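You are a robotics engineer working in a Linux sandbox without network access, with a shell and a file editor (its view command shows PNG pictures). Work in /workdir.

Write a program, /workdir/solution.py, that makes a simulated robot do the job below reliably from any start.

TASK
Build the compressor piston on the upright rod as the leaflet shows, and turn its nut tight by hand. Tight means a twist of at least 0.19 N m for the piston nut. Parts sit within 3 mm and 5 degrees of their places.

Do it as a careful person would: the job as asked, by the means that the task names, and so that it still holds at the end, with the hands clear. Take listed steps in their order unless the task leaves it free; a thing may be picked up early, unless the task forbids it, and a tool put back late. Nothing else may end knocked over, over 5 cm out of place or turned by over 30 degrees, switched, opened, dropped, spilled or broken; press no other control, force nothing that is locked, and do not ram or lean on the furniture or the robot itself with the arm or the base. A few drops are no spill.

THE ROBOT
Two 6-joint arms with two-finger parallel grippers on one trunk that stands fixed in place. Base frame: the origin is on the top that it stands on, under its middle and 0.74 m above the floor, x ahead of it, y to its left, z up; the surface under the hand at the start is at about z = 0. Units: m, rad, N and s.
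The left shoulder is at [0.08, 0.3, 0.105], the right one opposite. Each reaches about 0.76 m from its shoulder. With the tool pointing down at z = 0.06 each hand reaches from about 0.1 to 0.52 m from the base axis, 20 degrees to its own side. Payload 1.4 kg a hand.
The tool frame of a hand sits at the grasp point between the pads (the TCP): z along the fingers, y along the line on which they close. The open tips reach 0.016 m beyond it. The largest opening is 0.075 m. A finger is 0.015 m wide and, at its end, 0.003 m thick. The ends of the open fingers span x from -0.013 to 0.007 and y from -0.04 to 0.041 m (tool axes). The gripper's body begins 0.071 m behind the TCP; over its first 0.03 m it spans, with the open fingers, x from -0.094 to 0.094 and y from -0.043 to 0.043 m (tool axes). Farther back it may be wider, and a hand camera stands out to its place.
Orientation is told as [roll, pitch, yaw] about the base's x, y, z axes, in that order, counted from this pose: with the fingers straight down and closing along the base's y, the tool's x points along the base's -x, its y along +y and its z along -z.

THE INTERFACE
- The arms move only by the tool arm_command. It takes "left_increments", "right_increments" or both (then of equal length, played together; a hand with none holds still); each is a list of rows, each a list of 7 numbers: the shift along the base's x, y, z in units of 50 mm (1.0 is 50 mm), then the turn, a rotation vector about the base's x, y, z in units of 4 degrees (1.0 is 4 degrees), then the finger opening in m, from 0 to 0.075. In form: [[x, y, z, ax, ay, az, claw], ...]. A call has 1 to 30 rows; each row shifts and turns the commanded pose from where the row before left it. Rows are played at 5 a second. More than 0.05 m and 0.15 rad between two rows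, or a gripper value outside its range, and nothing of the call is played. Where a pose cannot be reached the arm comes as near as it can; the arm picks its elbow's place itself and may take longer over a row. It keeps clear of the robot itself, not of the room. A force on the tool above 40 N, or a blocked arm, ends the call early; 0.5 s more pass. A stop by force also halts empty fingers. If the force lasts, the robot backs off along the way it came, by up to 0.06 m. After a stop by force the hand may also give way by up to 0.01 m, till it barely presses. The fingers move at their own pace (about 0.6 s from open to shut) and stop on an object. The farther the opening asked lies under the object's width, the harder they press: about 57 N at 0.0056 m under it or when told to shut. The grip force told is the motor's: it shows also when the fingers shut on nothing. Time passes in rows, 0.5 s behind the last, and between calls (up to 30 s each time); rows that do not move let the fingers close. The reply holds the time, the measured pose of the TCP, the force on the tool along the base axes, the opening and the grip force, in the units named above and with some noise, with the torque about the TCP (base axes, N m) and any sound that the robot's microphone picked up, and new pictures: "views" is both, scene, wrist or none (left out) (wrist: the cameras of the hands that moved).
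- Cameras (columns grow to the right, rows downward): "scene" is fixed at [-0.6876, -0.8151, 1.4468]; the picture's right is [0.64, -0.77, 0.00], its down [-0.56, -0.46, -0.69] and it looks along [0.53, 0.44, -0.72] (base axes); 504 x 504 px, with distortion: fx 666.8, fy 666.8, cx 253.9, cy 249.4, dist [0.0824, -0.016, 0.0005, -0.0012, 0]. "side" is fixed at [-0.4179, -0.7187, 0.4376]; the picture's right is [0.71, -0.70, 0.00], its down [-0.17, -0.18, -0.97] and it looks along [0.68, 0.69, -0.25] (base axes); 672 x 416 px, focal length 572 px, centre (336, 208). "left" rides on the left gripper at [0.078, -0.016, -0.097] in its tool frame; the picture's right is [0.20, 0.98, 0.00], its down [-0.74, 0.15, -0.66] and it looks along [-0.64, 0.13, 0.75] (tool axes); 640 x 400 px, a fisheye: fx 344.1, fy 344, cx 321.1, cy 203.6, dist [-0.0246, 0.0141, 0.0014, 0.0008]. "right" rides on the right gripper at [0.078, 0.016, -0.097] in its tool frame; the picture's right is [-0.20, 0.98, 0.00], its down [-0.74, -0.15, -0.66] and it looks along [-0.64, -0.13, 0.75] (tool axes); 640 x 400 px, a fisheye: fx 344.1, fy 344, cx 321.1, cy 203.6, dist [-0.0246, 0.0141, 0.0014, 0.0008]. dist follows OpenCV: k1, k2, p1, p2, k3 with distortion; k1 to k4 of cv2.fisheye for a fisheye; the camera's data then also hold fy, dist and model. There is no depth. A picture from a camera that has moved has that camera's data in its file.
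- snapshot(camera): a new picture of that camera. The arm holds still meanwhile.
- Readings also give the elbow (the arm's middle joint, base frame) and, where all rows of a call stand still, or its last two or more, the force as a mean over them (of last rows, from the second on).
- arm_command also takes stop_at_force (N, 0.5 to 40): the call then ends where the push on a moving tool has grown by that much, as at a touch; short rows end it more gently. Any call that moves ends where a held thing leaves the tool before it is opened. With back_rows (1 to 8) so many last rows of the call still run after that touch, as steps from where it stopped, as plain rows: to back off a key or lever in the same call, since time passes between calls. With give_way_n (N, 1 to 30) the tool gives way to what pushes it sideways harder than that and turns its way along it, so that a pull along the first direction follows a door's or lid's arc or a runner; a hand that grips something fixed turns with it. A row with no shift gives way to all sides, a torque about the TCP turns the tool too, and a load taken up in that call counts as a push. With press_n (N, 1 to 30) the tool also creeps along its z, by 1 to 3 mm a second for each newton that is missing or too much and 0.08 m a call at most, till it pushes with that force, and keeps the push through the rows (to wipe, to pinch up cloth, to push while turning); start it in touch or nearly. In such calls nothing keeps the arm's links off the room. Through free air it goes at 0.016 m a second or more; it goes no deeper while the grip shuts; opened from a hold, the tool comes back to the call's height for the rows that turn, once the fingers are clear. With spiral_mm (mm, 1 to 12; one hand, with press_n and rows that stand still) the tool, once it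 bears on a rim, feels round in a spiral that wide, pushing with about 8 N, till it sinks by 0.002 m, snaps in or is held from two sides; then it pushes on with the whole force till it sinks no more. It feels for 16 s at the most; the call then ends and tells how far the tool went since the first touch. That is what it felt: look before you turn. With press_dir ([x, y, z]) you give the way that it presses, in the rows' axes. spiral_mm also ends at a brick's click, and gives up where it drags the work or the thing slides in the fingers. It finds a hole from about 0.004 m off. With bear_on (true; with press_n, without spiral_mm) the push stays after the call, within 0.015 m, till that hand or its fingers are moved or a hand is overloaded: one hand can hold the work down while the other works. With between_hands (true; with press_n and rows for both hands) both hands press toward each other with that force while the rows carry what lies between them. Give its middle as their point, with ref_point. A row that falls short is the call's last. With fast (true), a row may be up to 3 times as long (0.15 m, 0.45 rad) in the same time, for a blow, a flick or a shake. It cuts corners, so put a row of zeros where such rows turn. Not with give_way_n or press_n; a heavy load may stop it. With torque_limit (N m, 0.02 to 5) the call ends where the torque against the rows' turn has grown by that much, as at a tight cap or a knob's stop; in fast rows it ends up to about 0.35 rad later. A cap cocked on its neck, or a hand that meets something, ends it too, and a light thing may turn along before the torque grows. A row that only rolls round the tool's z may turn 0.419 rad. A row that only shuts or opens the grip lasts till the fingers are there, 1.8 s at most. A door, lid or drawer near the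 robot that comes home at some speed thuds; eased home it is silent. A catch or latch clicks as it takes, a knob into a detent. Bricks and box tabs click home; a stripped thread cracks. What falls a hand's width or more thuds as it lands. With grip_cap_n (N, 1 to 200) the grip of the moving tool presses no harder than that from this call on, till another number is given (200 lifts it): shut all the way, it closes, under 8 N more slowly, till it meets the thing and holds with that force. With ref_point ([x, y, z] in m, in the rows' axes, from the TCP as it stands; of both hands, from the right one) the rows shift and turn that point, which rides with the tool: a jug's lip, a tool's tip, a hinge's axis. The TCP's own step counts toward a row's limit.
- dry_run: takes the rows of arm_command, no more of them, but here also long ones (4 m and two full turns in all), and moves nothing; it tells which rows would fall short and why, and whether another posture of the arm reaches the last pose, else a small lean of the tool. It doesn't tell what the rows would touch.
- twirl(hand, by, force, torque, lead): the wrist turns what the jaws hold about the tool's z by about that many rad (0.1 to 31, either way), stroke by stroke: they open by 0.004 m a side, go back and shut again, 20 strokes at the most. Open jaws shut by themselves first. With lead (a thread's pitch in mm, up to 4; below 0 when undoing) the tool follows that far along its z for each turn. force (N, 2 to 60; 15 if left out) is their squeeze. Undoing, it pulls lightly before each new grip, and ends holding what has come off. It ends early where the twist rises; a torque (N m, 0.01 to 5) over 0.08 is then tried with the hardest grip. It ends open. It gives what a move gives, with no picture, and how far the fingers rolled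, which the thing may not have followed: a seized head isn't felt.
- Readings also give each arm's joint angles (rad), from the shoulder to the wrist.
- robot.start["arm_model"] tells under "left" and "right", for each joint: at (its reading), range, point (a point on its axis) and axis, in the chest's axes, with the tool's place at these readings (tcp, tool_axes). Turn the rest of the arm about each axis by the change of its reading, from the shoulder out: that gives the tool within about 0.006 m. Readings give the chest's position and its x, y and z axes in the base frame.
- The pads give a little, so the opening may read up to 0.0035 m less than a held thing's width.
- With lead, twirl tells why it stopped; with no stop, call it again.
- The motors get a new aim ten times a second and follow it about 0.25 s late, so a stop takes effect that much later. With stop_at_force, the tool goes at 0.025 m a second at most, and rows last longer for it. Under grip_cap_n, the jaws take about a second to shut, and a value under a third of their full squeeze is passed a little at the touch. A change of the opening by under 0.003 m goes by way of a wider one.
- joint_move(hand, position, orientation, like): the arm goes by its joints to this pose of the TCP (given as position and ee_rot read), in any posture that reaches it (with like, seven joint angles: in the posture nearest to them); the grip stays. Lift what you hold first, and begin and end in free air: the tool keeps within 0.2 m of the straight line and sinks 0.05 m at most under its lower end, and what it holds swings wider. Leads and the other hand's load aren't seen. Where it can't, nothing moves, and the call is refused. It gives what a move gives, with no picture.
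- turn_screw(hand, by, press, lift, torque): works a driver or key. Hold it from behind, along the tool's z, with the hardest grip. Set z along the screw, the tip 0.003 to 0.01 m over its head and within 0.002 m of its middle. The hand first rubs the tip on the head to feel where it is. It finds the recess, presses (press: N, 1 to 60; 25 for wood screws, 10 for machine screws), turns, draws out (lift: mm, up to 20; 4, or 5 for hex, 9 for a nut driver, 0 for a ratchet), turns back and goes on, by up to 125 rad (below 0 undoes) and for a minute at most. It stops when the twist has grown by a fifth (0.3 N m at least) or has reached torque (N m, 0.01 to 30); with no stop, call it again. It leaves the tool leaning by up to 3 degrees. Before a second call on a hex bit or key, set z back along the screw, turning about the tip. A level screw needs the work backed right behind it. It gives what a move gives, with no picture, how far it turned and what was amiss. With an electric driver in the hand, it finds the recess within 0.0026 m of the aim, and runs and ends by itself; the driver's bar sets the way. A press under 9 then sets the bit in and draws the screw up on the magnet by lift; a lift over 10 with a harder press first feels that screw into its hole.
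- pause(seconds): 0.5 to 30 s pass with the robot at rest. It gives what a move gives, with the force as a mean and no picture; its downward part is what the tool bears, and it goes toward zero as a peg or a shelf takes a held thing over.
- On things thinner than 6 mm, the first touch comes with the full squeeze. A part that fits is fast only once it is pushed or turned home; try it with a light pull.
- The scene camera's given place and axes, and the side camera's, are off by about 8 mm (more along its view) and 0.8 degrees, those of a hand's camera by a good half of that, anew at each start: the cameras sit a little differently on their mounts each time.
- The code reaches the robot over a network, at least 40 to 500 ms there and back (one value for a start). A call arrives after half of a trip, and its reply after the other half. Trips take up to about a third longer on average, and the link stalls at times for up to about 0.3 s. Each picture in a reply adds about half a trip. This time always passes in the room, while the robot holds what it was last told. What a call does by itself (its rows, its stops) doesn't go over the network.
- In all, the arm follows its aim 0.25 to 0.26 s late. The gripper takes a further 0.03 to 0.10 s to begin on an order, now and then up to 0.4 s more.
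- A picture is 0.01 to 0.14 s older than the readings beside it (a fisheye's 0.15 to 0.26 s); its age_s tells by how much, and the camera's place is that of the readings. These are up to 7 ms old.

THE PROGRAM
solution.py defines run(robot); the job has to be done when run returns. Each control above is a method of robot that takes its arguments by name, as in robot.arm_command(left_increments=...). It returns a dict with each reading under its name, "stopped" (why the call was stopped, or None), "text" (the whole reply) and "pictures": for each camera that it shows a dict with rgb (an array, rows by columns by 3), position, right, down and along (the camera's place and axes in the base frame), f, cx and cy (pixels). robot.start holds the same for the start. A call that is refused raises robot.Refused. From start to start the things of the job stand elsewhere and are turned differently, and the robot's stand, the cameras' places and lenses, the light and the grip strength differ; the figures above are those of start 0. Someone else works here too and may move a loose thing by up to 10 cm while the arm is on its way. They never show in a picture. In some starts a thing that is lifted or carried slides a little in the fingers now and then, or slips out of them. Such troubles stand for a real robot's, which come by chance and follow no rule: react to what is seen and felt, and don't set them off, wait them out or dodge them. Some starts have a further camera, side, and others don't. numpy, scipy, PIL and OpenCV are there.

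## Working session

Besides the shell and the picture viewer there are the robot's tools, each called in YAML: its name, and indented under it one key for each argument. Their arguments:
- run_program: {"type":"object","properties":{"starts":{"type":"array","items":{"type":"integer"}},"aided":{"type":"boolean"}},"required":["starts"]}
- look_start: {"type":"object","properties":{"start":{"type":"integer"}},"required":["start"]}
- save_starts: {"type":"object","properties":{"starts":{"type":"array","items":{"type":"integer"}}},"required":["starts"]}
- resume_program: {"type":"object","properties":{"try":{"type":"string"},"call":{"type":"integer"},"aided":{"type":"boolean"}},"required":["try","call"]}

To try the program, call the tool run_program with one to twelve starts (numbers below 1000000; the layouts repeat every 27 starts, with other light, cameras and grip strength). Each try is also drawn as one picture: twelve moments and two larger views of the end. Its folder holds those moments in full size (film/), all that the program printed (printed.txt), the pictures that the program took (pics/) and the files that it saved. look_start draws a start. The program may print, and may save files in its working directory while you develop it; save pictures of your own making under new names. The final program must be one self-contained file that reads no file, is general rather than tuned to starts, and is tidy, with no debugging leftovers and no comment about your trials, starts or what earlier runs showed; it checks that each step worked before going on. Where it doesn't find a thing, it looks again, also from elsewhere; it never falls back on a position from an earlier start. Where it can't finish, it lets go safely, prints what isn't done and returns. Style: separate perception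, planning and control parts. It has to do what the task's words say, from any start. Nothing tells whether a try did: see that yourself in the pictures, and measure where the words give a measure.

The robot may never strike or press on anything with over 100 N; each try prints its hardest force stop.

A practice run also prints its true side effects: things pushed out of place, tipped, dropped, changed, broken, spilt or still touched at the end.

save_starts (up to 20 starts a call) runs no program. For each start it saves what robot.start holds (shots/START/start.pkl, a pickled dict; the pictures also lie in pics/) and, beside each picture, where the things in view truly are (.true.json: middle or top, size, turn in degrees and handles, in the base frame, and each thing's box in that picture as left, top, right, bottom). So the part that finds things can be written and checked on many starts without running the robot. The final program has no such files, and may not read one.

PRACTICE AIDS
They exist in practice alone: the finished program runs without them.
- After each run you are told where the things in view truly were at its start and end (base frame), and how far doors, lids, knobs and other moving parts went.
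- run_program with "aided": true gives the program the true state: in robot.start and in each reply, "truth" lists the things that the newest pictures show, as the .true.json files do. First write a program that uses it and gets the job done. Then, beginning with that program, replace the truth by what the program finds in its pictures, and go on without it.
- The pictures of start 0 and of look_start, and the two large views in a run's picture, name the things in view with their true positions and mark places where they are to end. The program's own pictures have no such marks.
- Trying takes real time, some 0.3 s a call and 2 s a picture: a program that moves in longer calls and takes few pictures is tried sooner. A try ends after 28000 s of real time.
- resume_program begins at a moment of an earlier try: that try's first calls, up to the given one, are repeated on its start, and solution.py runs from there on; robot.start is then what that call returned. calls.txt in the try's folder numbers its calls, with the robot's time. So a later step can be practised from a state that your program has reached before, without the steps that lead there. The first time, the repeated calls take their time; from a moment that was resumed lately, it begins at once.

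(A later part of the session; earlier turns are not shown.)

```bash
cd /workdir && wc -l src/*.py dev/*.py && cat src/a_geometry.py src/b_shapes.py
```

```text
   145 src/a_geometry.py
   149 src/b_shapes.py
   371 src/c_perception.py
   374 src/d_estimation.py
   355 src/e_planning.py
   542 src/f_control.py
    47 dev/ba0.py
    60 dev/ba1.py
    38 dev/base.py
     4 dev/build.py
    35 dev/cam.py
    98 dev/e_planning_old.py
    30 dev/errm.py
    50 dev/exp1.py
    27 dev/exp2.py
    24 dev/exp3.py
    30 dev/exp_nut.py
    25 dev/fing.py
    25 dev/fing2.py
    55 dev/fing3.py
    44 dev/kin.py
    95 dev/log_tail.py
    21 dev/mont.py
    19 dev/off.py
    73 dev/shapes.py
    19 dev/show.py
     7 dev/st.py
    13 dev/t1.py
     9 dev/t10.py
    22 dev/t11.py
     9 dev/t12.py
     9 dev/t13.py
    28 dev/t14.py
     8 dev/t15.py
    15 dev/t16.py
    17 dev/t17.py
    13 dev/t18.py
    13 dev/t19.py
    22 dev/t3.py
    10 dev/t4.py
    27 dev/t5.py
    19 dev/t6.py
    22 dev/t7.py
    33 dev/t8.py
     9 dev/t9.py
    14 dev/tile.py
     6 dev/tr.py
    11 dev/zoom.py
  3091 total
"""Builds the compressor piston on its upright rod and turns the nut tight by hand.

The file has five parts: geometry, perception (what a picture shows), estimation (where things
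and hands truly are), planning (grips and paths) and control (moves and the job itself).
Lengths are in m, angles in rad, poses are 4 x 4 matrices in the base frame.
"""
from dataclasses import dataclass, replace

import cv2
import numpy as np
from scipy.sparse.csgraph import dijkstra
from scipy.spatial.transform import Rotation

# =============================================================================================
# Geometry
# =============================================================================================

UP = np.array([0.0, 0.0, 1.0])
FINGERS_DOWN = np.diag([-1.0, 1.0, -1.0])
SIDES = {"left": 1.0, "right": -1.0}


def rotation(vector):
    """Rotation matrices of rotation vectors, for any leading shape."""
    vector = np.asarray(vector, float)
    return Rotation.from_rotvec(vector.reshape(-1, 3)).as_matrix().reshape(vector.shape + (3,))


def rotation_vector(matrix):
    return Rotation.from_matrix(matrix.reshape(-1, 3, 3)).as_rotvec().reshape(matrix.shape[:-1])


def pose(position=(0.0, 0.0, 0.0), axes=np.eye(3)):
    position, axes = np.asarray(position, float), np.asarray(axes, float)
    out = np.zeros(np.broadcast_shapes(position.shape[:-1], axes.shape[:-2]) + (4, 4))
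    out[..., :3, :3], out[..., :3, 3], out[..., 3, 3] = axes, position, 1.0
    return out


def inverse(T):
    return np.linalg.inv(T)


def apply(T, points):
    """Points (n x 3) of a frame, told in the frame in which its pose is given."""
    return np.asarray(points, float) @ np.swapaxes(T[..., :3, :3], -1, -2) + T[..., None, :3, 3]


def nudged(T, step):
    """The pose shifted by step[:3] and turned about its own origin by step[3:]."""
    step = np.asarray(step, float)
    return pose(T[..., :3, 3] + step[..., :3], rotation(step[..., 3:]) @ T[..., :3, :3])


def shifted(T, shift):
    return pose(T[..., :3, 3] + shift, T[..., :3, :3])


def difference(T, start):
    """The step that nudges start into T."""
    turn = T[..., :3, :3] @ np.swapaxes(start[..., :3, :3], -1, -2)
    return np.concatenate([T[..., :3, 3] - start[..., :3, 3], rotation_vector(turn)], -1)


def heading(yaw):
    return np.stack([np.cos(yaw), np.sin(yaw), 0.0 * yaw], -1)


def attitude(yaw, lean):
    """Tool axes with a level closing line, the fingers leaning from straight down toward yaw."""
    return rotation(np.multiply.outer(yaw, UP)) @ rotation(np.multiply.outer(lean, [0, -1, 0])) @ FINGERS_DOWN


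def yaw_of(tool):
    return np.arctan2(-tool[..., 0, 1], tool[..., 1, 1])


def spin_of(T):
    return np.arctan2(T[1, 0], T[0, 0])


def wrapped(angle, period=2 * np.pi):
    return (angle + period / 2) % period - period / 2


def tilt_of(T):
    return np.arccos(np.clip(T[2, 2], -1.0, 1.0))


class Chain:
    """Kinematics of one arm. All methods take stacks of postures or poses."""

    def __init__(self, model, chest):
        self.used = [i for i, axis in enumerate(model["axis"]) if np.any(axis)]
        self.home = np.array(model["at"])[self.used]
        self.limits = np.array(model["range"])[self.used]
        self.points = apply(chest, np.array(model["point"])[self.used])
        axes = np.array(model["axis"])[self.used] @ chest[:3, :3].T
        self.axes = axes / np.linalg.norm(axes, axis=1, keepdims=True)
        self.tool = chest @ pose(model["tcp"], Rotation.from_matrix(np.transpose(model["tool_axes"])).as_matrix())
        self.base = self.points[0] * [1, 1, 0]

    def forward(self, q):
        """The tool's pose, and a point on each joint's axis with that axis."""
        turns = rotation((q - self.home)[..., None] * self.axes)
        links = pose(self.points - np.einsum("...ij,...j->...i", turns, self.points), turns)
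        T, points, axes = np.eye(4), [], []
        for i in range(6):
            T = T @ links[..., i, :, :]
            points.append(T[..., :3, :3] @ self.points[i] + T[..., :3, 3])
            axes.append(T[..., :3, :3] @ self.axes[i])
        return T @ self.tool, np.stack(points, -2), np.stack(axes, -2)

    @staticmethod
    def jacobian(points, axes, at):
        return np.swapaxes(np.concatenate([np.cross(axes, at[..., None, :] - points), axes], -1), -1, -2)

    def solve(self, T, q=None):
        """Joint angles for poses, and how far these stay inside their limits (negative: no way)."""
        if q is None:
            q = np.tile(self.home, T.shape[:-2] + (1,))
            q[..., 0] += self.axes[0, 2] * self.bearing(T[..., :3, 3] - 0.08 * T[..., :3, 2])
        q = np.broadcast_to(q, T.shape[:-2] + (6,)).copy()
        for _ in range(30):
            now, points, axes = self.forward(q)
            error = difference(T, now)
            missed = np.abs(error).max(-1) > 2e-5
            if not missed.any():
                break
            J = self.jacobian(points, axes, now[..., :3, 3])
            Jt = np.swapaxes(J, -1, -2)
            step = np.linalg.solve(Jt @ J + 2e-5 * np.eye(6), Jt @ error[..., None])[..., 0]
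            q += step / np.maximum(1.0, np.abs(step).max(-1, keepdims=True) / 0.35)
        return q, np.where(missed, -1.0, self.room(q))

    def room(self, q):
        return np.minimum(q - self.limits[:, 0], self.limits[:, 1] - q).min(-1)

    def bearing(self, point):
        return np.arctan2(point[..., 1] - self.base[1], point[..., 0] - self.base[0])

    def radius(self, point):
        return np.hypot(point[..., 0] - self.base[0], point[..., 1] - self.base[1])


# ---- Shapes of the things, each in its own frame: z up its axis, the origin on its underside ----

SKIN = 0.0004


def sight_span(points, sight, low, high):
    """The stretch (as fractions) of each line of sight that lies between two heights."""
    rise = np.where(np.abs(sight[:, 2]) < 1e-9, 1e-9, sight[:, 2])
    a, b = (low + SKIN - points[:, 2]) / rise, (high - SKIN - points[:, 2]) / rise
    return np.maximum(np.minimum(a, b), 0.0), np.minimum(np.maximum(a, b), 1.0)


def circle(radius, height, count):
    around = heading(np.arange(count) * 2 * np.pi / count)
    return radius * around + height * UP, np.cross(UP, around)


def segment(a, b, spacing):
    length = np.linalg.norm(b - a)
    count = max(1, int(round(length / spacing)))
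    return a + np.outer((np.arange(count) + 0.5) / count, b - a), np.tile((b - a) / length, (count, 1))


@dataclass
class Tube:
    """An upright cylinder with an optional bore; rims tells which of its two ends show an edge."""
    radius: float
    low: float
    high: float
    bore: float = 0.0
    rims: tuple = (True, True)
    bevel: float = 0.0003
    at: tuple = (0.0, 0.0, 0.0)

    def hides(self, points, eye):
        sight, flat = eye - points, (points - self.at)[:, :2]
        first, last = sight_span(points, sight, self.low, self.high)
        nearest = -(flat * sight[:, :2]).sum(1) / ((sight[:, :2] ** 2).sum(1) + 1e-12)
        spans = np.stack([first, last, np.clip(nearest, first, last)])
        off_axis = np.linalg.norm(flat + spans[..., None] * sight[:, :2], axis=-1)
        return (last > first) & (off_axis[2] < self.radius - SKIN) & (off_axis[:2].max(0) > self.bore + SKIN)

    def edges(self, eye, spacing):
        found = []
        radii = [self.radius - self.bevel] + [self.bore + self.bevel] * (self.bore > 0)
        for height, shown in zip((self.low + self.bevel, self.high - self.bevel), self.rims):
            found += [circle(r, height, max(10, int(2 * np.pi * r / spacing))) for r in radii if shown]
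        dx, dy, _ = eye - self.at
        if np.hypot(dx, dy) > self.radius and self.high - self.low > 0.002:
            for sign in (1, -1):
                foot = self.radius * heading(np.arctan2(dy, dx) + sign * np.arccos(self.radius / np.hypot(dx, dy)))
                found.append(segment(foot + self.low * UP, foot + self.high * UP, spacing))
        return [(points + self.at, along) for points, along in found]


@dataclass
class Prism:
    """An upright convex prism, its corners counter-clockwise."""
    corners: np.ndarray
    low: float
    high: float

    def hides(self, points, eye):
        sight = eye - points
        first, last = sight_span(points, sight, self.low, self.high)
        for a, b in zip(self.corners, np.roll(self.corners, -1, 0)):
            out = np.cross(b - a, UP) / np.linalg.norm(b - a)
            rate = sight @ out
            cut = -((points - a) @ out + SKIN) / np.where(np.abs(rate) < 1e-12, 1e-12, rate)
            first, last = np.where(rate < 0, np.maximum(first, cut), first), np.where(rate < 0, last, np.minimum(last, cut))
        return last > first

    def edges(self, eye, spacing):
        low, high = self.corners + self.low * UP, self.corners + self.high * UP
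        pairs = [*zip(low, np.roll(low, 1, 0)), *zip(high, np.roll(high, 1, 0)), *zip(low, high)]
        return [segment(a, b, spacing) for a, b in pairs]


def rectangle(half_x, half_y):
    return np.array([[1, 1, 0], [-1, 1, 0], [-1, -1, 0], [1, -1, 0]]) * [half_x, half_y, 0]


def hidden_by(solids, points, eye):
    return np.any([solid.hides(points, eye) for solid in solids], 0)


def lifted(solids, height):
    return [replace(solid, low=solid.low + height, high=solid.high + height) for solid in solids]


@dataclass(eq=False)
class Kind:
    """A sort of part. Its colour is told against the table's, as log(red / green, green / blue, green)."""
    name: str
    form: str
    solids: list
    colour: tuple
    height: float
    grip_width: float
    grip_height: float

    @property
    def radius(self):
        return 0.014 if self.form == "nut" else self.solids[0].radius


def carrier(name, colour, flange, height):
    solids = [Tube(0.025, 0.0, flange, 0.020, bevel=0.0003), Tube(0.020, 0.0, height, 0.0071, (False, True))]
    return Kind(name, "disc", solids, colour, height, 0.040, max(flange + 0.0015, height - 0.010))


def ring(name, colour, height):
    return Kind(name, "ring", [Tube(0.026, 0.0, height, 0.0203)], colour, height, 0.052, max(0.0012, height - 0.010))


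TALL = carrier("tall carrier", (0.89, 0.30, -0.60), 0.006, 0.020)
SHORT = carrier("short carrier", (0.17, 0.25, 0.42), 0.005, 0.0133)
RIDER = ring("rider band", (0.24, 0.44, 0.20), 0.014)
SEAL = ring("sealing ring", (0.14, 0.20, -0.45), 0.008)
BREAKER = ring("breaker ring", (0.33, 0.76, 0.18), 0.008)
END_PLATE = Kind("end plate", "disc", [Tube(0.025, 0.0, 0.009, 0.0071)], (0.18, 0.23, -0.30), 0.009, 0.050, 0.0012)
NUT = Kind("piston nut", "nut",
           [Prism(0.0136 * heading(np.arange(6) * np.pi / 3), 0.0004, 0.0126), Tube(0.0072, 0.0121, 0.013, rims=(False, True))],
           (0.17, 0.23, 0.16), 0.013, 0.024, 0.003)
LEAFLET_ORDER = [TALL, RIDER, SHORT, SEAL, SHORT, SEAL, SHORT, BREAKER, TALL, RIDER, END_PLATE, NUT]
KINDS = [TALL, SHORT, RIDER, SEAL, BREAKER, END_PLATE, NUT]

PLATE, BLOCK = (0.050, 0.060, 0.012), (0.023, 0.025, 0.039)
COLLAR_TOP, SHOULDER, THREAD_TOP, ROD_TOP, PITCH = 0.066, 0.1525, 0.1655, 0.1725, 0.00175
ROD = [Tube(0.00675, COLLAR_TOP, SHOULDER, rims=(False, False)), Tube(0.0053, SHOULDER, ROD_TOP, rims=(False, False))]
FIXTURE = [Prism(rectangle(*PLATE[:2]), 0.0, PLATE[2]), Prism(rectangle(*BLOCK[:2]), PLATE[2], BLOCK[2]),
           Tube(0.0106, BLOCK[2], 0.060, rims=(True, False)), Tube(0.0156, 0.060, COLLAR_TOP), *ROD,
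           *[Tube(0.005, 0.012, 0.0125, rims=(False, True), bevel=0.0, at=at) for at in rectangle(0.040, 0.050)]]

# The outline of each finger as the left hand's camera sees it, in the tool frame with y counted
# from the finger's pad. The right hand is the mirror image.
FINGER_OUTLINES = {
    1: 1e-3 * np.array([[5.2, 24.3, -66.4], [4.8, 24.7, -56.3], [6.3, 23.0, -48.6], [6.4, 7.3, -12.2],
                        [6.1, 2.3, 15.7], [4.8, -0.1, 15.3], [-7.9, 0.3, 14.8], [-48.0, 0.3, -42.0]]),
    -1: 1e-3 * np.array([[-43.9, -0.7, -35.4], [-8.3, 0.2, 14.8], [4.8, -0.1, 15.2], [5.2, -2.5, 16.2],
                         [5.2, -7.4, -11.9], [5.2, -24.7, -54.3], [5.5, -24.5, -62.5], [-19.8, -23.3, -63.4]])}
TIP, FAR_TIP = np.array([0.0053, 0.0, 0.0157]), np.array([-0.008, 0.0, 0.0157])
OPEN = 0.075


def finger_outlines(side, opening):
    return [(points + [0, sign * opening / 2, 0]) * [1, SIDES[side], 1] for sign, points in FINGER_OUTLINES.items()]
```

```bash
cd /workdir && cat src/c_perception.py
```

```text
# =============================================================================================
# Perception
# =============================================================================================

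class Lens:
    """The fisheye of a hand camera, in the camera's own frame."""

    def __init__(self, picture):
        self.focal = np.array([picture["f"], picture.get("fy", picture["f"])])
        self.centre = np.array([picture["cx"], picture["cy"]])
        self.series = np.r_[np.asarray(picture["dist"])[3::-1], 1.0]
        self.size = np.array(picture["rgb"].shape[1::-1])
        flat = (np.stack(np.meshgrid(*map(np.arange, self.size)), -1) - self.centre) / self.focal
        bent = np.linalg.norm(flat, axis=-1, keepdims=True) + 1e-12
        angle = bent
        for _ in range(6):
            angle = bent / np.polyval(self.series, angle ** 2)
        self.rays = np.concatenate([flat * np.sin(angle) / bent, np.cos(angle)], -1).astype(np.float32)

    def project(self, points):
        off_axis = np.linalg.norm(points[..., :2], axis=-1, keepdims=True) + 1e-12
        angle = np.arctan2(off_axis, points[..., 2:])
        return points[..., :2] / off_axis * angle * np.polyval(self.series, angle ** 2) * self.focal + self.centre


def sample(image, pixels, outside=None):
    u, v = (np.ascontiguousarray(np.atleast_2d(pixels[..., i]), np.float32) for i in (0, 1))
    border = cv2.BORDER_REPLICATE if outside is None else cv2.BORDER_CONSTANT
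    values = cv2.remap(image, u, v, cv2.INTER_LINEAR, borderMode=border, borderValue=outside or 0)
    return values.reshape(pixels.shape[:-1] + image.shape[2:])


def hand_mask(lens, mount, side, opening):
    """1 where the hand does not cover its own camera's picture."""
    covered = np.zeros(lens.size[::-1], np.uint8)

    def pixels(points):
        return np.round(lens.project(apply(inverse(mount), points))).astype(np.int32)

    for outline in finger_outlines(side, opening):
        cv2.fillPoly(covered, [pixels(outline)], 1)
    span = np.linspace(-1, 1, 9) * (opening / 2 + 0.026)
    root = pixels([[x, y, z] for x in (-0.055, 0.006) for y in span for z in (-0.075, -0.058 + 0.25 * max(0, -x))])
    cv2.fillConvexPoly(covered, cv2.convexHull(root), 1)
    return 1.0 - cv2.dilate(covered, np.ones((5, 5), np.uint8)).astype(np.float32)


@dataclass(eq=False)
class Station:
    """Where a picture was taken: the arm's posture and the best guess of the camera's pose."""
    side: str
    joints: np.ndarray
    camera: np.ndarray = None


class View:
    """A hand camera's picture, with the pixels that show the room and how each differs from the bare table."""

    def __init__(self, station, lens, rgb, opening):
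        self.station, self.lens, self.rgb, self.opening = station, lens, rgb, opening
        self.tones = np.sqrt(rgb.astype(np.float32) / 255 + 0.02)
        self.clear = self.tint = self.foreign = None

    @property
    def camera(self):
        return self.station.camera

    def project(self, points):
        return self.lens.project((points - self.camera[:3, 3]) @ self.camera[:3, :3])

    def cover(self, points):
        """Leaves out the pixels that a convex thing with these corners takes up."""
        hull = cv2.convexHull(np.round(self.project(points)).astype(np.int32))
        cv2.fillConvexPoly(self.clear, hull, 0.0)
        cv2.polylines(self.clear, [hull], True, 0.0, 7)

    def develop(self, mount):
        camera, self.clear = self.camera, hand_mask(self.lens, mount, self.station.side, self.opening)
        logs = np.log(cv2.GaussianBlur(self.rgb.astype(np.float32), (0, 0), 0.7) + 8.0)
        small, rays = logs[::4, ::4], self.lens.rays[::4, ::4] @ camera[:3, :3].T
        ground = camera[:3, 3] + rays * (camera[2, 3] / np.maximum(-rays[..., 2:], 1e-3))
        blue = (small[..., 2] - small[..., 0] > 0.2) & (small[..., 2] - small[..., 1] > 0.1)
        table = blue & (self.clear[::4, ::4] > 0) & (np.linalg.norm(ground - [0.3, 0, 0], axis=-1) < 0.6)
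        usual = np.median(small[table], 0) if table.sum() > 50 else np.log([78.0, 98.0, 138.0])
        local = np.broadcast_to(usual, small.shape)
        for _ in range(2):
            weight = (table & (foreignness(small - local) < 0.8)).astype(np.float32)[..., None]
            local = ((cv2.GaussianBlur(small * weight, (0, 0), 6) + 0.02 * usual)
                     / (cv2.GaussianBlur(weight, (0, 0), 6)[..., None] + 0.02))
        self.tint = logs - cv2.resize(local.astype(np.float32), tuple(self.lens.size))
        self.foreign = np.clip(2.0 * foreignness(self.tint) - 1.5, 0.0, 1.0)
        return self


def foreignness(tint):
    """How unlike the table a colour is; about 1 at the bound between table and thing."""
    red, green, blue = np.moveaxis(tint, -1, 0)
    return np.sqrt(((red - blue) / 0.24) ** 2 + ((red + blue - 2 * green) / 0.4) ** 2 + (blue / 0.6) ** 2)


# ---- Fitting a shape's edges to a picture ----

@dataclass
class Fit:
    """A pose found in one picture. The picture says that rows @ (a step from it) equals rest."""
    pose: np.ndarray
    rows: np.ndarray
    rest: np.ndarray
    support: float
    seen: float


def find_edges(tones, pixels, normals, reach):
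    """Offset and strength of the best colour edge along each normal."""
    steps = np.arange(-reach - 1.5, reach + 1.6, 0.5)
    across = normals[:, None, ::-1] * [1, -1]
    line = pixels[:, None] + steps[:, None] * normals[:, None]
    profile = sum(sample(tones, line + side * across) for side in (-1, 0, 1)) / 3
    slope, steps = np.linalg.norm(profile[:, 4:] - profile[:, :-4], axis=-1) / 2, steps[2:-2]
    peak = (slope[:, 1:-1] >= slope[:, :-2]) & (slope[:, 1:-1] >= slope[:, 2:])
    score = np.minimum(slope[:, 1:-1], 0.05 + 0.2 * slope[:, 1:-1]) * peak * np.exp(-(steps[1:-1] / reach) ** 2)
    best, each = score.argmax(1) + 1, np.arange(len(pixels))
    before, top, after = slope[each, best - 1], slope[each, best], slope[each, best + 1]
    fine = np.clip(0.5 * (before - after) / np.minimum(before - 2 * top + after, -1e-9), -0.5, 0.5)
    return steps[best] + 0.5 * fine, top * (score.max(1) > 0)


def fit_edges(view, edges_at, start, spread, reaches, prior=None, tolerance=1.0):
    """Moves a pose, held near prior by spread, until its edges lie on those of the picture."""
    T, prior = start, start if prior is None else prior
    hold = np.diag(1.0 / np.asarray(spread))
    for reach in reaches:
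        points, along, seen = edges_at(T)
        if len(points) < 8:
            return None
        pixels = view.project(points)
        tangents = view.project(points + 1e-4 * along) - pixels
        normals = tangents[:, ::-1] * [-1, 1] / (np.linalg.norm(tangents, axis=1, keepdims=True) + 1e-12)
        offset, strength = find_edges(view.tones, pixels, normals, reach)
        gain = np.stack([((view.project(points + 1e-5 * axis) - pixels) * normals).sum(1) / 1e-5 for axis in np.eye(3)], 1)
        J = np.hstack([gain, np.cross(points - T[:3, 3], gain)])
        trust = np.clip(strength / 0.03 - 0.2, 0.0, 1.0) ** 2
        noise, step = 0.25 + 0.12 * reach, np.zeros(6)
        for slack in (3.0, 2.0, 1.5, 1.0):
            weight = trust / (1 + ((offset - J @ step) / (slack * noise)) ** 2)
            weight = np.sqrt(weight * min(1.0, 30 / len(points))) / noise
            step = np.linalg.lstsq(np.vstack([J * weight[:, None], hold]),
                                   np.r_[offset * weight, hold @ difference(prior, T)], rcond=None)[0]
        T, offset = nudged(T, step), offset - J @ step
    packed = np.linalg.qr(np.c_[J, offset] * weight[:, None], mode="r")
    return Fit(T, packed[:6, :6], packed[:6, 6], float(np.mean((np.abs(offset) < tolerance) & (strength > 0.012))), seen)


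def visible_edges(view, solids, T, blockers=()):
    """Points on a shape's edges that the view should show, their directions, and their share of all."""
    eye = inverse(T)[:3] @ view.camera[:, 3]
    spacing = 2.5 * np.linalg.norm(eye) / view.lens.focal[0]
    points, along = (np.vstack(x) for x in zip(*[edge for solid in solids for edge in solid.edges(eye, spacing)]))
    facing = ~hidden_by(solids, points, eye)
    points, along = apply(T, points[facing]), along[facing] @ T[:3, :3].T
    pixels = view.project(points)
    shown = (sample(view.clear, pixels, 0.0) > 0.99) & np.all((pixels > 3) & (pixels < view.lens.size - 4), 1)
    for others, place in blockers:
        back = inverse(place)
        shown &= ~hidden_by(others, apply(back, points), back[:3] @ view.camera[:, 3])
    return points[shown], along[shown], shown.mean()


def pixels_across(view, place, length, least=4.0):
    return max(least, length * view.lens.focal[0] / np.linalg.norm(place - view.camera[:3, 3]))


def fit_shape(view, solids, start, spread, reach=4.0, blockers=(), prior=None):
    tolerance = pixels_across(view, start[:3, 3], 0.0007, 1.0)
    reaches = [r for r in (reach, reach, 0.7 * reach, 0.5 * reach, 0.35 * reach) if r > tolerance + 1.5]
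    reaches += [tolerance + 1.5, tolerance + 1.0, tolerance + 1.0]
    return fit_edges(view, lambda T: visible_edges(view, solids, T, blockers), start, spread, reaches, prior, tolerance)


def fit_nearby(view, solids, expected, spread, reach, blockers, enough):
    """Like fit_shape, but unless the support is enough it also tries starts beside the expected pose."""
    fits = [fit_shape(view, solids, expected, spread, reach, blockers)]
    if fits[0] and fits[0].support < enough and fits[0].seen > 0.1:
        stride = 1.3 * reach * np.linalg.norm(expected[:3, 3] - view.camera[:3, 3]) / view.lens.focal[0]
        for aside in stride * circle(1.0, 0.0, 6)[0][:, [1, 0, 2]] @ view.camera[:3, :3].T:
            fits.append(fit_shape(view, solids, shifted(expected, aside), spread, reach, blockers, expected))
    return max(filter(None, fits), key=lambda fit: fit.support, default=None)


def fit_mount(views, told):
    """The camera's true pose in the tool frame, from the outline of the open fingers."""
    side, opening = views[0].station.side, np.mean([view.opening for view in views])
    mean = View(Station(side, None, told), views[0].lens, views[0].rgb, opening)
    mean.tones = np.mean([view.tones for view in views], 0)
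    points, along = (np.vstack(x) for x in zip(*[segment(a, b, 0.001) for outline in finger_outlines(side, opening)
                                                 for a, b in zip(outline, outline[1:])]))

    def edges_at(T):
        moved = apply(T @ inverse(told), points)
        pixels = mean.project(moved)
        inside = np.all((pixels > 3) & (pixels < mean.lens.size - 4), 1)
        return moved[inside], along[inside], inside.mean()

    shifts = [np.zeros(3)] + [0.005 * sign * axis for axis in np.eye(3) for sign in (1, -1)]
    fits = [fit_edges(mean, edges_at, shifted(told, shift), [0.004] * 3 + [0.007] * 3, (24, 20, 14, 10, 7, 5, 3, 2, 2), told)
            for shift in shifts]
    best = max(fits, key=lambda fit: fit.support)
    return told @ inverse(best.pose) @ told


# ---- Finding things on the table ----

CELL = 0.003
TABLE_GRID = np.stack(np.meshgrid(np.arange(-0.10, 0.74, CELL), np.arange(-0.58, 0.58, CELL), [0.0], indexing="ij"), -1)[:, :, 0]
ON_TABLE = [0.02, 0.02, 0.008, 0.04, 0.04, 0.3]


def from_above(view, image, height):
    """An image of the view laid onto the table's grid at a height, and where that is valid."""
    points = TABLE_GRID + height * UP
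    pixels = view.project(points)
    sight = view.camera[:3, 3] - points
    distance = np.linalg.norm(sight, axis=-1)
    valid = (sample(view.clear, pixels, 0.0) > 0.99) & (distance < 0.55) & (sight[..., 2] > 0.33 * distance)
    return sample(image, pixels), valid.astype(np.float32)


def band(inner, outer):
    steps = np.arange(-15, 16) * CELL
    radius = np.hypot(*np.meshgrid(steps, steps))
    mask = ((radius >= inner) & (radius <= outer)).astype(np.float32)
    return mask / mask.sum()


def covering(image, valid, mask):
    """The mean of the image under the mask wherever that is laid, and the share of it in view."""
    share = cv2.filter2D(valid, -1, mask)
    return cv2.filter2D(image * valid, -1, mask) / (share + 1e-3), share


def peaks(score, floor):
    cells = np.argwhere((score >= cv2.dilate(score, np.ones((9, 9)))) & (score > floor))
    return sorted(map(tuple, cells), key=lambda cell: -score[cell])


def part_candidates(view):
    """Forms and places on the table where the picture suggests a part."""
    foreign, valid = from_above(view, view.foreign, 0.007)
    patterns = {"ring": (band(0.021, 0.025), [band(0.0, 0.011), band(0.034, 0.042)]),
                "disc": (band(0.011, 0.023), [band(0.034, 0.042)]),
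                "nut": (band(0.005, 0.011), [band(0.020, 0.028)])}
    for form, (body, gaps) in patterns.items():
        score, share = covering(foreign, valid, body)
        score -= np.max([covering(foreign, valid, gap)[0] for gap in gaps], 0)
        for cell in peaks(score * (share > 0.6), 0.45)[:12]:
            yield form, TABLE_GRID[cell]


@dataclass
class Silhouette:
    """How a part's expected pixels look: their tint, and the foreign share of them and of their surroundings."""
    tint: np.ndarray
    inside: float
    around: float

    @property
    def contrast(self):
        return self.inside - self.around


def silhouette(view, kind, T, blockers=()):
    middle = apply(T, [kind.height / 2 * UP])[0]
    distance = np.linalg.norm(middle - view.camera[:3, 3])
    reach = 1.7 * kind.radius * view.lens.focal[0] / distance
    u, v = np.meshgrid(*[np.unique(np.clip(np.round(c + np.linspace(-reach, reach, 48)), 0, n - 1).astype(int))
                         for c, n in zip(view.project(middle), view.lens.size)])

    def covered_by(solids, place, depth):
        back = inverse(place) @ view.camera
        return hidden_by(solids, apply(back, view.lens.rays[v, u].reshape(-1, 3) * depth), back[:3, 3]).reshape(u.shape)

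    inside, clear = covered_by(kind.solids, T, distance + 0.04), view.clear[v, u] > 0
    for others, place in blockers:
        clear &= ~covered_by(others, place, distance)
    around = clear & (cv2.dilate(inside.astype(np.uint8), np.ones((3, 3))) == 0)
    inside &= clear
    if inside.sum() < 12 or around.sum() < 12:
        return Silhouette(np.zeros(3), 0.5, 0.5)
    foreign = view.foreign[v, u]
    own = inside & (foreign >= np.median(foreign[inside]))
    return Silhouette(np.median(view.tint[v, u][own], 0), foreign[inside].mean(), foreign[around].mean())


def colour_gap(kind, tint):
    colour = np.array(kind.colour)
    spread = np.r_[0.035 + 0.1 * colour[:2], 0.25]
    return np.linalg.norm((np.r_[-np.diff(tint), tint[1]] - colour) / spread)


def fit_on_table(view, kind, place, reach, blockers=()):
    turns = (0.0, 0.35, 0.7) if kind is NUT else (0.0,)
    fits = [fit_shape(view, kind.solids, pose(place, rotation(turn * UP)), ON_TABLE, reach, blockers) for turn in turns]
    return max(filter(None, fits), key=lambda fit: fit.support, default=None)


@dataclass
class Find:
    kind: Kind
    fit: Fit
    score: float


def find_parts(view, blockers=(), known=()):
    """The parts that a view shows lying on the table, besides those at known places."""
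    finds = []
    for form, place in part_candidates(view):
        if any(np.linalg.norm(place - other) < 0.03 for other in known):
            continue
        for kind in KINDS:
            if kind.form != form or colour_gap(kind, silhouette(view, kind, pose(place), blockers).tint) > 5.0:
                continue
            fit = fit_on_table(view, kind, place, pixels_across(view, place, 0.003), blockers)
            if fit and fit.seen > 0.7:
                outline = silhouette(view, kind, fit.pose, blockers)
                gap = colour_gap(kind, outline.tint)
                score = 3.0 * fit.support + outline.contrast - 0.15 * gap
                if fit.support > 0.72 and outline.contrast > 0.65 and gap < 4.2 and score > 2.9:
                    finds.append(Find(kind, fit, score))
    return spaced(sorted(finds, key=lambda find: -find.score), lambda find: find.fit.pose[:2, 3])


def spaced(ranked, place_of):
    """Of things that claim the same place, keeps the first."""
    kept = []
    for item in ranked:
        if all(np.linalg.norm(place_of(item) - place_of(other)) > 0.03 for other in kept):
            kept.append(item)
    return kept


def find_fixture(view):
    """The fit of the green fixture, where the view shows enough of it."""
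    red, green, blue = np.moveaxis(view.tint, -1, 0)
    painted, valid = from_above(view, ((green - red > 0.0) & (green - blue > 0.3)).astype(np.float32), PLATE[2])
    painted, valid, grid = painted[::2, ::2], valid[::2, ::2], TABLE_GRID[::2, ::2]
    evidence = (2 * painted - 1) * valid
    if painted[valid > 0].sum() < 100:
        return None
    steps = np.arange(-18, 19) * 2 * CELL
    offsets = np.stack(np.meshgrid(steps, steps, [0.0], indexing="ij"), -1)[:, :, 0]
    best = (0.0, None)
    for yaw in np.arange(-np.pi / 2, np.pi / 2, np.pi / 24):
        beyond = (np.abs(offsets @ rotation(yaw * UP))[..., :2] - PLATE[:2]).max(-1)
        pattern = np.where(beyond < 0, 1.0, np.where(beyond < 0.02, -1.0, 0.0)).astype(np.float32)
        score = cv2.filter2D(evidence, -1, pattern / np.abs(pattern).sum()) * (grid[..., 0] < 0.5)
        cell = np.unravel_index(score.argmax(), score.shape)
        best = max(best, (score[cell], pose(grid[cell], rotation(yaw * UP))), key=lambda entry: entry[0])
    fit = best[0] > 0.45 and fit_shape(view, FIXTURE, best[1], [0.02, 0.02, 0.008, 0.04, 0.04, 0.2], 10.0)
    return fit if fit and fit.support > 0.72 and fit.seen > 0.5 else None




def fit_aloft(view, kind, expected, blockers):
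    """The fit of a part in the fingers or on the rod, which may have slid or swivelled from its expected pose."""
    spread, reach = [0.003] * 3 + [0.1] * 3, pixels_across(view, expected[:3, 3], 0.002)
    fits = [fit_nearby(view, kind.solids, expected, spread, reach, blockers, 0.7)]
    if not fits[0] or fits[0].support < 0.65:
        swivels = [np.r_[0, 0, 0, angle * view.camera[:3, axis]] for angle in (-0.3, -0.15, 0.15, 0.3) for axis in (0, 2)]
        fits += [fit_shape(view, kind.solids, nudged(expected, step), spread, 1.5 * reach, blockers) for step in swivels]
    return max((fit for fit in fits if fit and fit.support > 0.5 and fit.seen > 0.2), key=lambda fit: fit.support, default=None)
```

```bash
cd /workdir && cat src/d_estimation.py
```

```text
# =============================================================================================
# Estimation
# =============================================================================================

@dataclass(eq=False)
class Thing:
    """A part or the fixture (kind None). Free lists the ways in which its pose is unknown."""
    kind: Kind
    pose: np.ndarray
    free: tuple = (0, 1, 2, 3, 4)

    @classmethod
    def on_table(cls, kind, T):
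        return cls(kind, pose(T[:3, 3] * [1, 1, 0], rotation(spin_of(T) * UP)), (0, 1, 5))

    @property
    def place(self):
        return self.pose[:3, 3]

    @property
    def lies_flat(self):
        return 2 not in self.free


@dataclass(eq=False)
class Sighting:
    """A fit of a thing, kept in the frame of the camera that saw it."""
    station: Station
    thing: Thing
    seen_as: np.ndarray
    rows: np.ndarray
    rest: np.ndarray

    @classmethod
    def of(cls, view, thing, fit):
        rows, rest = fit.rows @ np.kron(np.eye(2), view.camera[:3, :3]), fit.rest
        if thing.kind is NUT:
            spin = fit.rows[:, 3:] @ fit.pose[:3, 2]
            apart = np.eye(6) - np.outer(spin, spin) / (spin @ spin + 1e-9)
            rows, rest = apart @ rows, apart @ rest
        return cls(view.station, thing, inverse(view.camera) @ fit.pose, rows, rest)

    def misfit(self):
        """The weighed error of the present estimate, and how it changes with a step of the thing."""
        camera, is_round = self.station.camera, self.thing.kind is not None
        seen, expected = camera @ self.seen_as, self.thing.pose
        turn = np.cross(seen[:3, 2], expected[:3, 2]) if is_round else wrapped(difference(expected, seen)[3:], np.pi)
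        rows = self.rows @ np.kron(np.eye(2), camera[:3, :3].T)
        return rows @ np.r_[expected[:3, 3] - seen[:3, 3], turn] - self.rest, rows * [1, 1, 1, 1, 1, not is_round]


class ArmEstimate:
    """What is known of one arm's errors: its stand, its camera's mount, and true minus read joint angles.

    The joint errors are a smooth random function of the posture, pinned down at each station,
    plus some play, which is taken to last while the arm stays near its latest station.
    """
    SPREAD = np.array([0.0007] * 3 + [0.002] * 3 + [0.007] * 3 + [0.015, 0.015, 0.002])
    OFFSET, BEND, BEND_RANGE, LOCAL, LOCAL_RANGE, PLAY = 0.03, 0.005, 1.2, 0.0012, 0.25, 0.0015

    def __init__(self, chain, mount):
        self.chain, self.fitted_mount = chain, mount
        self.rigid = np.zeros(12)
        self.stations, self.errors, self.weights = [], np.zeros((0, 6)), np.zeros((0, 6))

    @property
    def mount(self):
        return nudged(self.fitted_mount, self.rigid[:6])

    @property
    def stand(self):
        return nudged(pose(self.chain.base), self.rigid[6:]) @ pose(-self.chain.base)

    @property
    def postures(self):
        return np.reshape([station.joints for station in self.stations], (-1, 6))

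    def likeness(self, q):
        squares = ((q[..., None, :] - self.postures) ** 2).sum(-1)
        return (self.OFFSET ** 2 + self.BEND ** 2 * np.exp(-0.5 * squares / self.BEND_RANGE ** 2)
                + self.LOCAL ** 2 * np.exp(-0.5 * squares / self.LOCAL_RANGE ** 2))

    def precision(self):
        return np.linalg.inv(self.likeness(self.postures) + self.PLAY ** 2 * np.eye(len(self.stations)))

    def error(self, q):
        lasting = np.exp(-0.5 * ((q[..., None, :] - self.postures[-1:]) ** 2).sum(-1) / self.LOCAL_RANGE ** 2)
        return self.likeness(q) @ self.weights + self.PLAY ** 2 * lasting @ self.weights[-1:]

    def linkage(self, true_joints):
        """The true pose of the tool, with the joints' points and axes."""
        tool, points, axes = self.chain.forward(true_joints)
        return self.stand @ tool, apply(self.stand, points), axes @ self.stand[:3, :3].T

    def true_tool(self, q):
        return self.linkage(q + self.error(q))[0]

    def solve(self, tool, q=None):
        """The joint readings that put the tool truly at a pose, and their room within the limits."""
        true_joints, room = self.chain.solve(inverse(self.stand) @ tool, q)
        q = true_joints - self.error(true_joints - self.error(true_joints))
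        return q, np.where(room > -1.0, self.chain.room(q), -1.0)

    def locate(self, view):
        view.station.camera = self.true_tool(view.station.joints) @ self.mount
        return view.develop(self.mount)

    def add(self, station):
        self.errors = np.vstack([self.errors, self.error(station.joints)])
        self.stations.append(station)
        self.weights = self.precision() @ self.errors

    def place_cameras(self):
        """Sets the camera's pose at every station, and gives the linkage at each."""
        self.weights = self.precision() @ self.errors
        linkages = dict(zip(self.stations, zip(*self.linkage(self.postures + self.errors))))
        for station, (tool, _, _) in linkages.items():
            station.camera = tool @ self.mount
        return linkages


def lever(axes, arm):
    """How a step given in these axes moves a pose that lies an arm's length from its centre."""
    effect = np.kron(np.eye(2), axes)
    effect[:3, 3:] = np.cross(axes.T, arm).T
    return effect


def adjust(arms, sightings, rounds):
    """Robust least squares: moves the things and the arms' errors till they agree with all sightings."""
    things = list(dict.fromkeys(sighting.thing for sighting in sightings))
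    sizes = [(thing, len(thing.free)) for thing in things]
    for arm in arms.values():
        sizes += [(arm, 12)] + [(station, 6) for station in arm.stations]
    ends = np.cumsum([size for _, size in sizes])
    slots = {key: np.arange(end - size, end) for (key, size), end in zip(sizes, ends)}
    for remaining in range(rounds, 0, -1):
        H, g = np.eye(ends[-1]), np.zeros(ends[-1])
        linkage = {}
        for arm in arms.values():
            linkage.update(arm.place_cameras())
            own = slots[arm][-1] + 1 + np.arange(arm.errors.size)
            H[np.ix_(own, own)] += np.kron(arm.precision(), np.eye(6))
            g[own] -= arm.weights.ravel()
            H[slots[arm], slots[arm]] += arm.SPREAD ** -2
            g[slots[arm]] -= arm.rigid / arm.SPREAD ** 2
        for sighting in sightings:
            station, place = sighting.station, sighting.thing.place
            (tool, points, axes), arm = linkage[station], arms[station.side]
            error, rows = sighting.misfit()
            moves = [lever(tool[:3, :3], place - station.camera[:3, 3]), lever(np.eye(3), place - arm.chain.base),
                     Chain.jacobian(points, axes, place)]
            J = np.hstack([rows[:, sighting.thing.free], -rows @ np.hstack(moves)])
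            used = np.r_[slots[sighting.thing], slots[arm], slots[station]]
            weight = 1.0 / (1.0 + error @ error / (30.0 * 6 ** (remaining - 1)))
            H[np.ix_(used, used)] += weight * J.T @ J
            g[used] -= weight * J.T @ error
        step = np.linalg.solve(H, g)
        for thing in things:
            thing.pose = nudged(thing.pose, np.eye(6)[:, thing.free] @ step[slots[thing]])
        for arm in arms.values():
            arm.rigid += step[slots[arm]]
            arm.errors += np.reshape([step[slots[station]] for station in arm.stations], (-1, 6))
    for arm in arms.values():
        arm.place_cameras()


class World:
    """All that is known: the arms, the fixture with its stack, the loose parts and the free table."""
    LEAFLET_FROM = 0.49

    def __init__(self, arms):
        self.arms, self.sightings = arms, []
        self.fixture, self.parts, self.stack, self.nut = None, [], [], None
        self.bare = np.zeros(TABLE_GRID.shape[:2], bool)
        self.last_loss = np.zeros(3)

    @property
    def stack_top(self):
        return max([COLLAR_TOP] + [lift + kind.height for kind, lift in self.stack])

    def seat_of(self, kind):
        """The height at which the next part comes to rest: a ring goes on the last carrier's flange."""
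        if kind is NUT:
            return THREAD_TOP
        if kind.form == "ring":
            last, lift = self.stack[-1]
            return lift + last.solids[0].high
        return self.stack_top

    def mouth_of(self, kind):
        """The height at which the next part first has to find its way."""
        return self.stack_top if kind.form == "ring" else ROD_TOP

    def on_axis(self, kind, height, spin):
        return Thing(kind, pose(self.fixture.place + height * UP, rotation(spin * UP)), (2,))

    def add_to_stack(self, part):
        if part.kind is NUT:
            self.move_nut(part.place[2], spin_of(part.pose))
        else:
            self.stack.append((part.kind, part.place[2]))

    def move_nut(self, height, spin):
        self.nut = self.on_axis(NUT, height, spin)
        self.parts = [part for part in self.parts if part.kind is not NUT] + [self.nut]

    def built(self):
        return FIXTURE + [solid for kind, lift in self.stack for solid in lifted(kind.solids, lift)]

    def loose(self, kind):
        return [part for part in self.parts if part.kind is kind]

    def forget(self, part):
        self.parts, self.last_loss = [other for other in self.parts if other is not part], part.place

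    def missing(self):
        needed = LEAFLET_ORDER[len(self.stack):]
        return [kind for kind in KINDS if len(self.loose(kind)) < needed.count(kind)]

    def leaflet_distance(self):
        """For each cell of the table, how far it is from the wide unseen area where the leaflet stands."""
        unseen = (~self.bare & (TABLE_GRID[..., 0] > self.LEAFLET_FROM)).astype(np.uint8)
        wide = cv2.morphologyEx(unseen, cv2.MORPH_OPEN, cv2.getStructuringElement(cv2.MORPH_ELLIPSE, (25, 25)))
        return cv2.distanceTransform(1 - wide, cv2.DIST_L2, 5) * CELL

    def least_seen(self, spot):
        """Ranks a spot by how much of the table around it has been seen."""
        near = np.linalg.norm(TABLE_GRID - spot, axis=-1) < 0.06
        return self.bare[near].mean() + 3.0 * max(0.0, np.linalg.norm(spot - [0.28, 0.0, 0.0]) - 0.3)

    def shows(self, view, spot):
        """Whether a view would have shown a part at or near this spot."""
        points = spot + rectangle(0.04, 0.04)
        sight = view.camera[:3, 3] - spot
        shown = sample(view.clear, view.project(points), 0.0) > 0.99
        for solids, place in self.blockers(view):
            shown &= ~hidden_by(solids, apply(inverse(place), points), inverse(place)[:3] @ view.camera[:, 3])
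        return shown.all() and np.linalg.norm(sight) < min(0.4, 2.2 * sight[2])

    def blockers(self, view, thing=None):
        """The known shapes that may stand between a camera and a thing."""
        shapes = [(self.built(), self.fixture.pose)] if self.fixture and thing is not self.fixture else []
        if thing is not None:
            sight = thing.place - view.camera[:3, 3]
            shapes += [(part.kind.solids, part.pose) for part in self.parts
                       if (part.place - thing.place) @ sight < 0 and np.linalg.norm(part.place - thing.place) < 0.15]
        return shapes

    def fit_fixture(self, view, blockers=()):
        middle = self.fixture.place + min(view.camera[2, 3], 0.15) * UP
        fit = fit_nearby(view, self.built(), self.fixture.pose, [0.003] * 3 + [0.008] * 3,
                         pixels_across(view, middle, 0.0025), self.blockers(view, self.fixture) + list(blockers), 0.7)
        return fit if fit and fit.support > 0.55 else None

    def fit_part(self, view, part, blockers=()):
        offset = inverse(view.camera)[:3] @ np.r_[part.place, 1.0]
        if np.linalg.norm(offset) > 0.45 or offset[2] < 0.4 * np.linalg.norm(offset):
            return None
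        blockers = self.blockers(view, part) + list(blockers)
        if not part.lies_flat:
            fit = fit_aloft(view, part.kind, part.pose, blockers)
            return fit if fit and fit.support > 0.7 and fit.seen > 0.4 else None
        fit = fit_nearby(view, part.kind.solids, part.pose, [0.004] * 3 + [0.015, 0.015, 0.1],
                         pixels_across(view, part.place, 0.003), blockers, 0.8)
        if not fit or fit.support < 0.65 or fit.seen < 0.6:
            return None
        outline = silhouette(view, part.kind, fit.pose, blockers)
        return fit if outline.inside > 0.65 and outline.contrast > 0.3 and colour_gap(part.kind, outline.tint) < 5.0 else None

    def sight(self, view, thing, fit):
        self.sightings.append(Sighting.of(view, thing, fit))
        if thing.kind is NUT:
            thing.pose = nudged(thing.pose, np.r_[0, 0, 0, (spin_of(fit.pose) - spin_of(thing.pose)) * UP])

    def sight_known(self, view, blockers=()):
        """Fits each known thing where the view should show it. Gives the things that were found."""
        fits = {part: self.fit_part(view, part, blockers) for part in self.parts}
        if self.fixture:
            fits[self.fixture] = self.fit_fixture(view, blockers)
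        fits = {thing: fit for thing, fit in fits.items() if fit}
        for thing, fit in fits.items():
            self.sight(view, thing, fit)
        return list(fits)

    def note_bare_table(self, view):
        foreign, valid = from_above(view, view.foreign, 0.0)
        self.bare |= cv2.erode(((foreign < 0.3) & (valid > 0)).astype(np.uint8), np.ones((3, 3))) > 0

    def discover(self, views):
        """Finds the fixture and the parts in the first views, calibrating the arms on the way."""
        finds = []
        for view in views:
            arm = self.arms[view.station.side]
            arm.add(arm.locate(view).station)
            fit = find_fixture(view)
            if fit:
                self.fixture = self.fixture or Thing.on_table(None, fit.pose)
                self.sightings.append(Sighting.of(view, self.fixture, fit))
            finds += [(Sighting.of(view, Thing.on_table(find.kind, find.fit.pose), find.fit), find.score) for find in find_parts(view)]
        self.sightings += [sighting for sighting, _ in finds]
        adjust(self.arms, self.sightings, 5)
        votes = {}
        for sighting, score in sorted(finds, key=lambda find: np.linalg.norm(find[0].seen_as[:3, 3])):
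            thing = sighting.thing
            sighting.thing = next((part for part in votes if part.kind is thing.kind
                                   and np.linalg.norm(part.place - thing.place) < 0.035), thing)
            votes[sighting.thing] = votes.get(sighting.thing, 0.0) + score - 2.7
        adjust(self.arms, self.sightings, 4)
        self.parts, self.sightings = spaced(sorted(votes, key=lambda part: -votes[part]), lambda part: part.place), []
        found = [self.sight_known(view) for view in views]
        self.parts = [part for part in self.parts if any(part in things for things in found)]
        adjust(self.arms, self.sightings, 3)
        for view, things in zip(views, found):
            self.sight_new(view, things)
            self.note_bare_table(view)
        adjust(self.arms, self.sightings, 2)

    def sight_new(self, view, found, blockers=()):
        """Adds the parts that a view shows besides the found ones. A clear find ousts what was thought to lie there."""
        fresh = []
        for find in find_parts(view, self.blockers(view) + list(blockers), [thing.place for thing in found]):
            part = Thing.on_table(find.kind, find.fit.pose)
            doubt = 0.025 * np.linalg.norm(part.place - view.camera[:3, 3])
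            rivals = [other for other in self.parts if np.linalg.norm(other.place - part.place) < 0.03]
            if rivals and rivals[0].kind is part.kind and np.linalg.norm(rivals[0].place - part.place) < doubt:
                part = rivals[0]
            elif rivals and find.score < 3.3:
                continue
            self.parts = [other for other in self.parts if other not in rivals] + [part]
            self.sight(view, part, find.fit)
            fresh.append(part)
        return fresh

    def orient(self, view, blockers=()):
        """Refines an arm's errors by the known things in a located view. Gives the things that were found."""
        self.arms[view.station.side].add(view.station)
        found = self.sight_known(view, blockers)
        adjust(self.arms, self.sightings, 2)
        return found

    def take_in(self, view, blockers=()):
        """Learns all from a located view: known things, new or moved parts, and parts that are gone."""
        fit = None if self.fixture else find_fixture(view)
        self.fixture = Thing.on_table(None, fit.pose) if fit else self.fixture
        found = self.orient(view, blockers)
        fresh = self.sight_new(view, found, blockers)
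        if fresh:
            adjust(self.arms, self.sightings, 2)
        for part in [part for part in self.parts if part not in found + fresh]:
            if silhouette(view, part.kind, part.pose, self.blockers(view, part) + list(blockers)).inside <= 0.2:
                self.forget(part)
        self.note_bare_table(view)
        return found + fresh

    def triangulate(self, views, kind, expected):
        """The pose of a part on or over the rod, from views taken at one moment; None if none shows it."""
        part = Thing(kind, expected)
        sightings = []
        for view in views:
            before = view.camera
            fit = fit_aloft(view, kind, part.pose, self.blockers(view))
            if fit:
                sightings.append(Sighting.of(view, part, fit))
            self.orient(view, [(kind.solids, fit.pose if fit else part.pose)])
            if fit and len(sightings) == 1:
                part.pose = view.camera @ inverse(before) @ fit.pose
        if not sightings:
            return None
        self.sightings += sightings
        adjust(self.arms, self.sightings, 2)
        return part.pose
```

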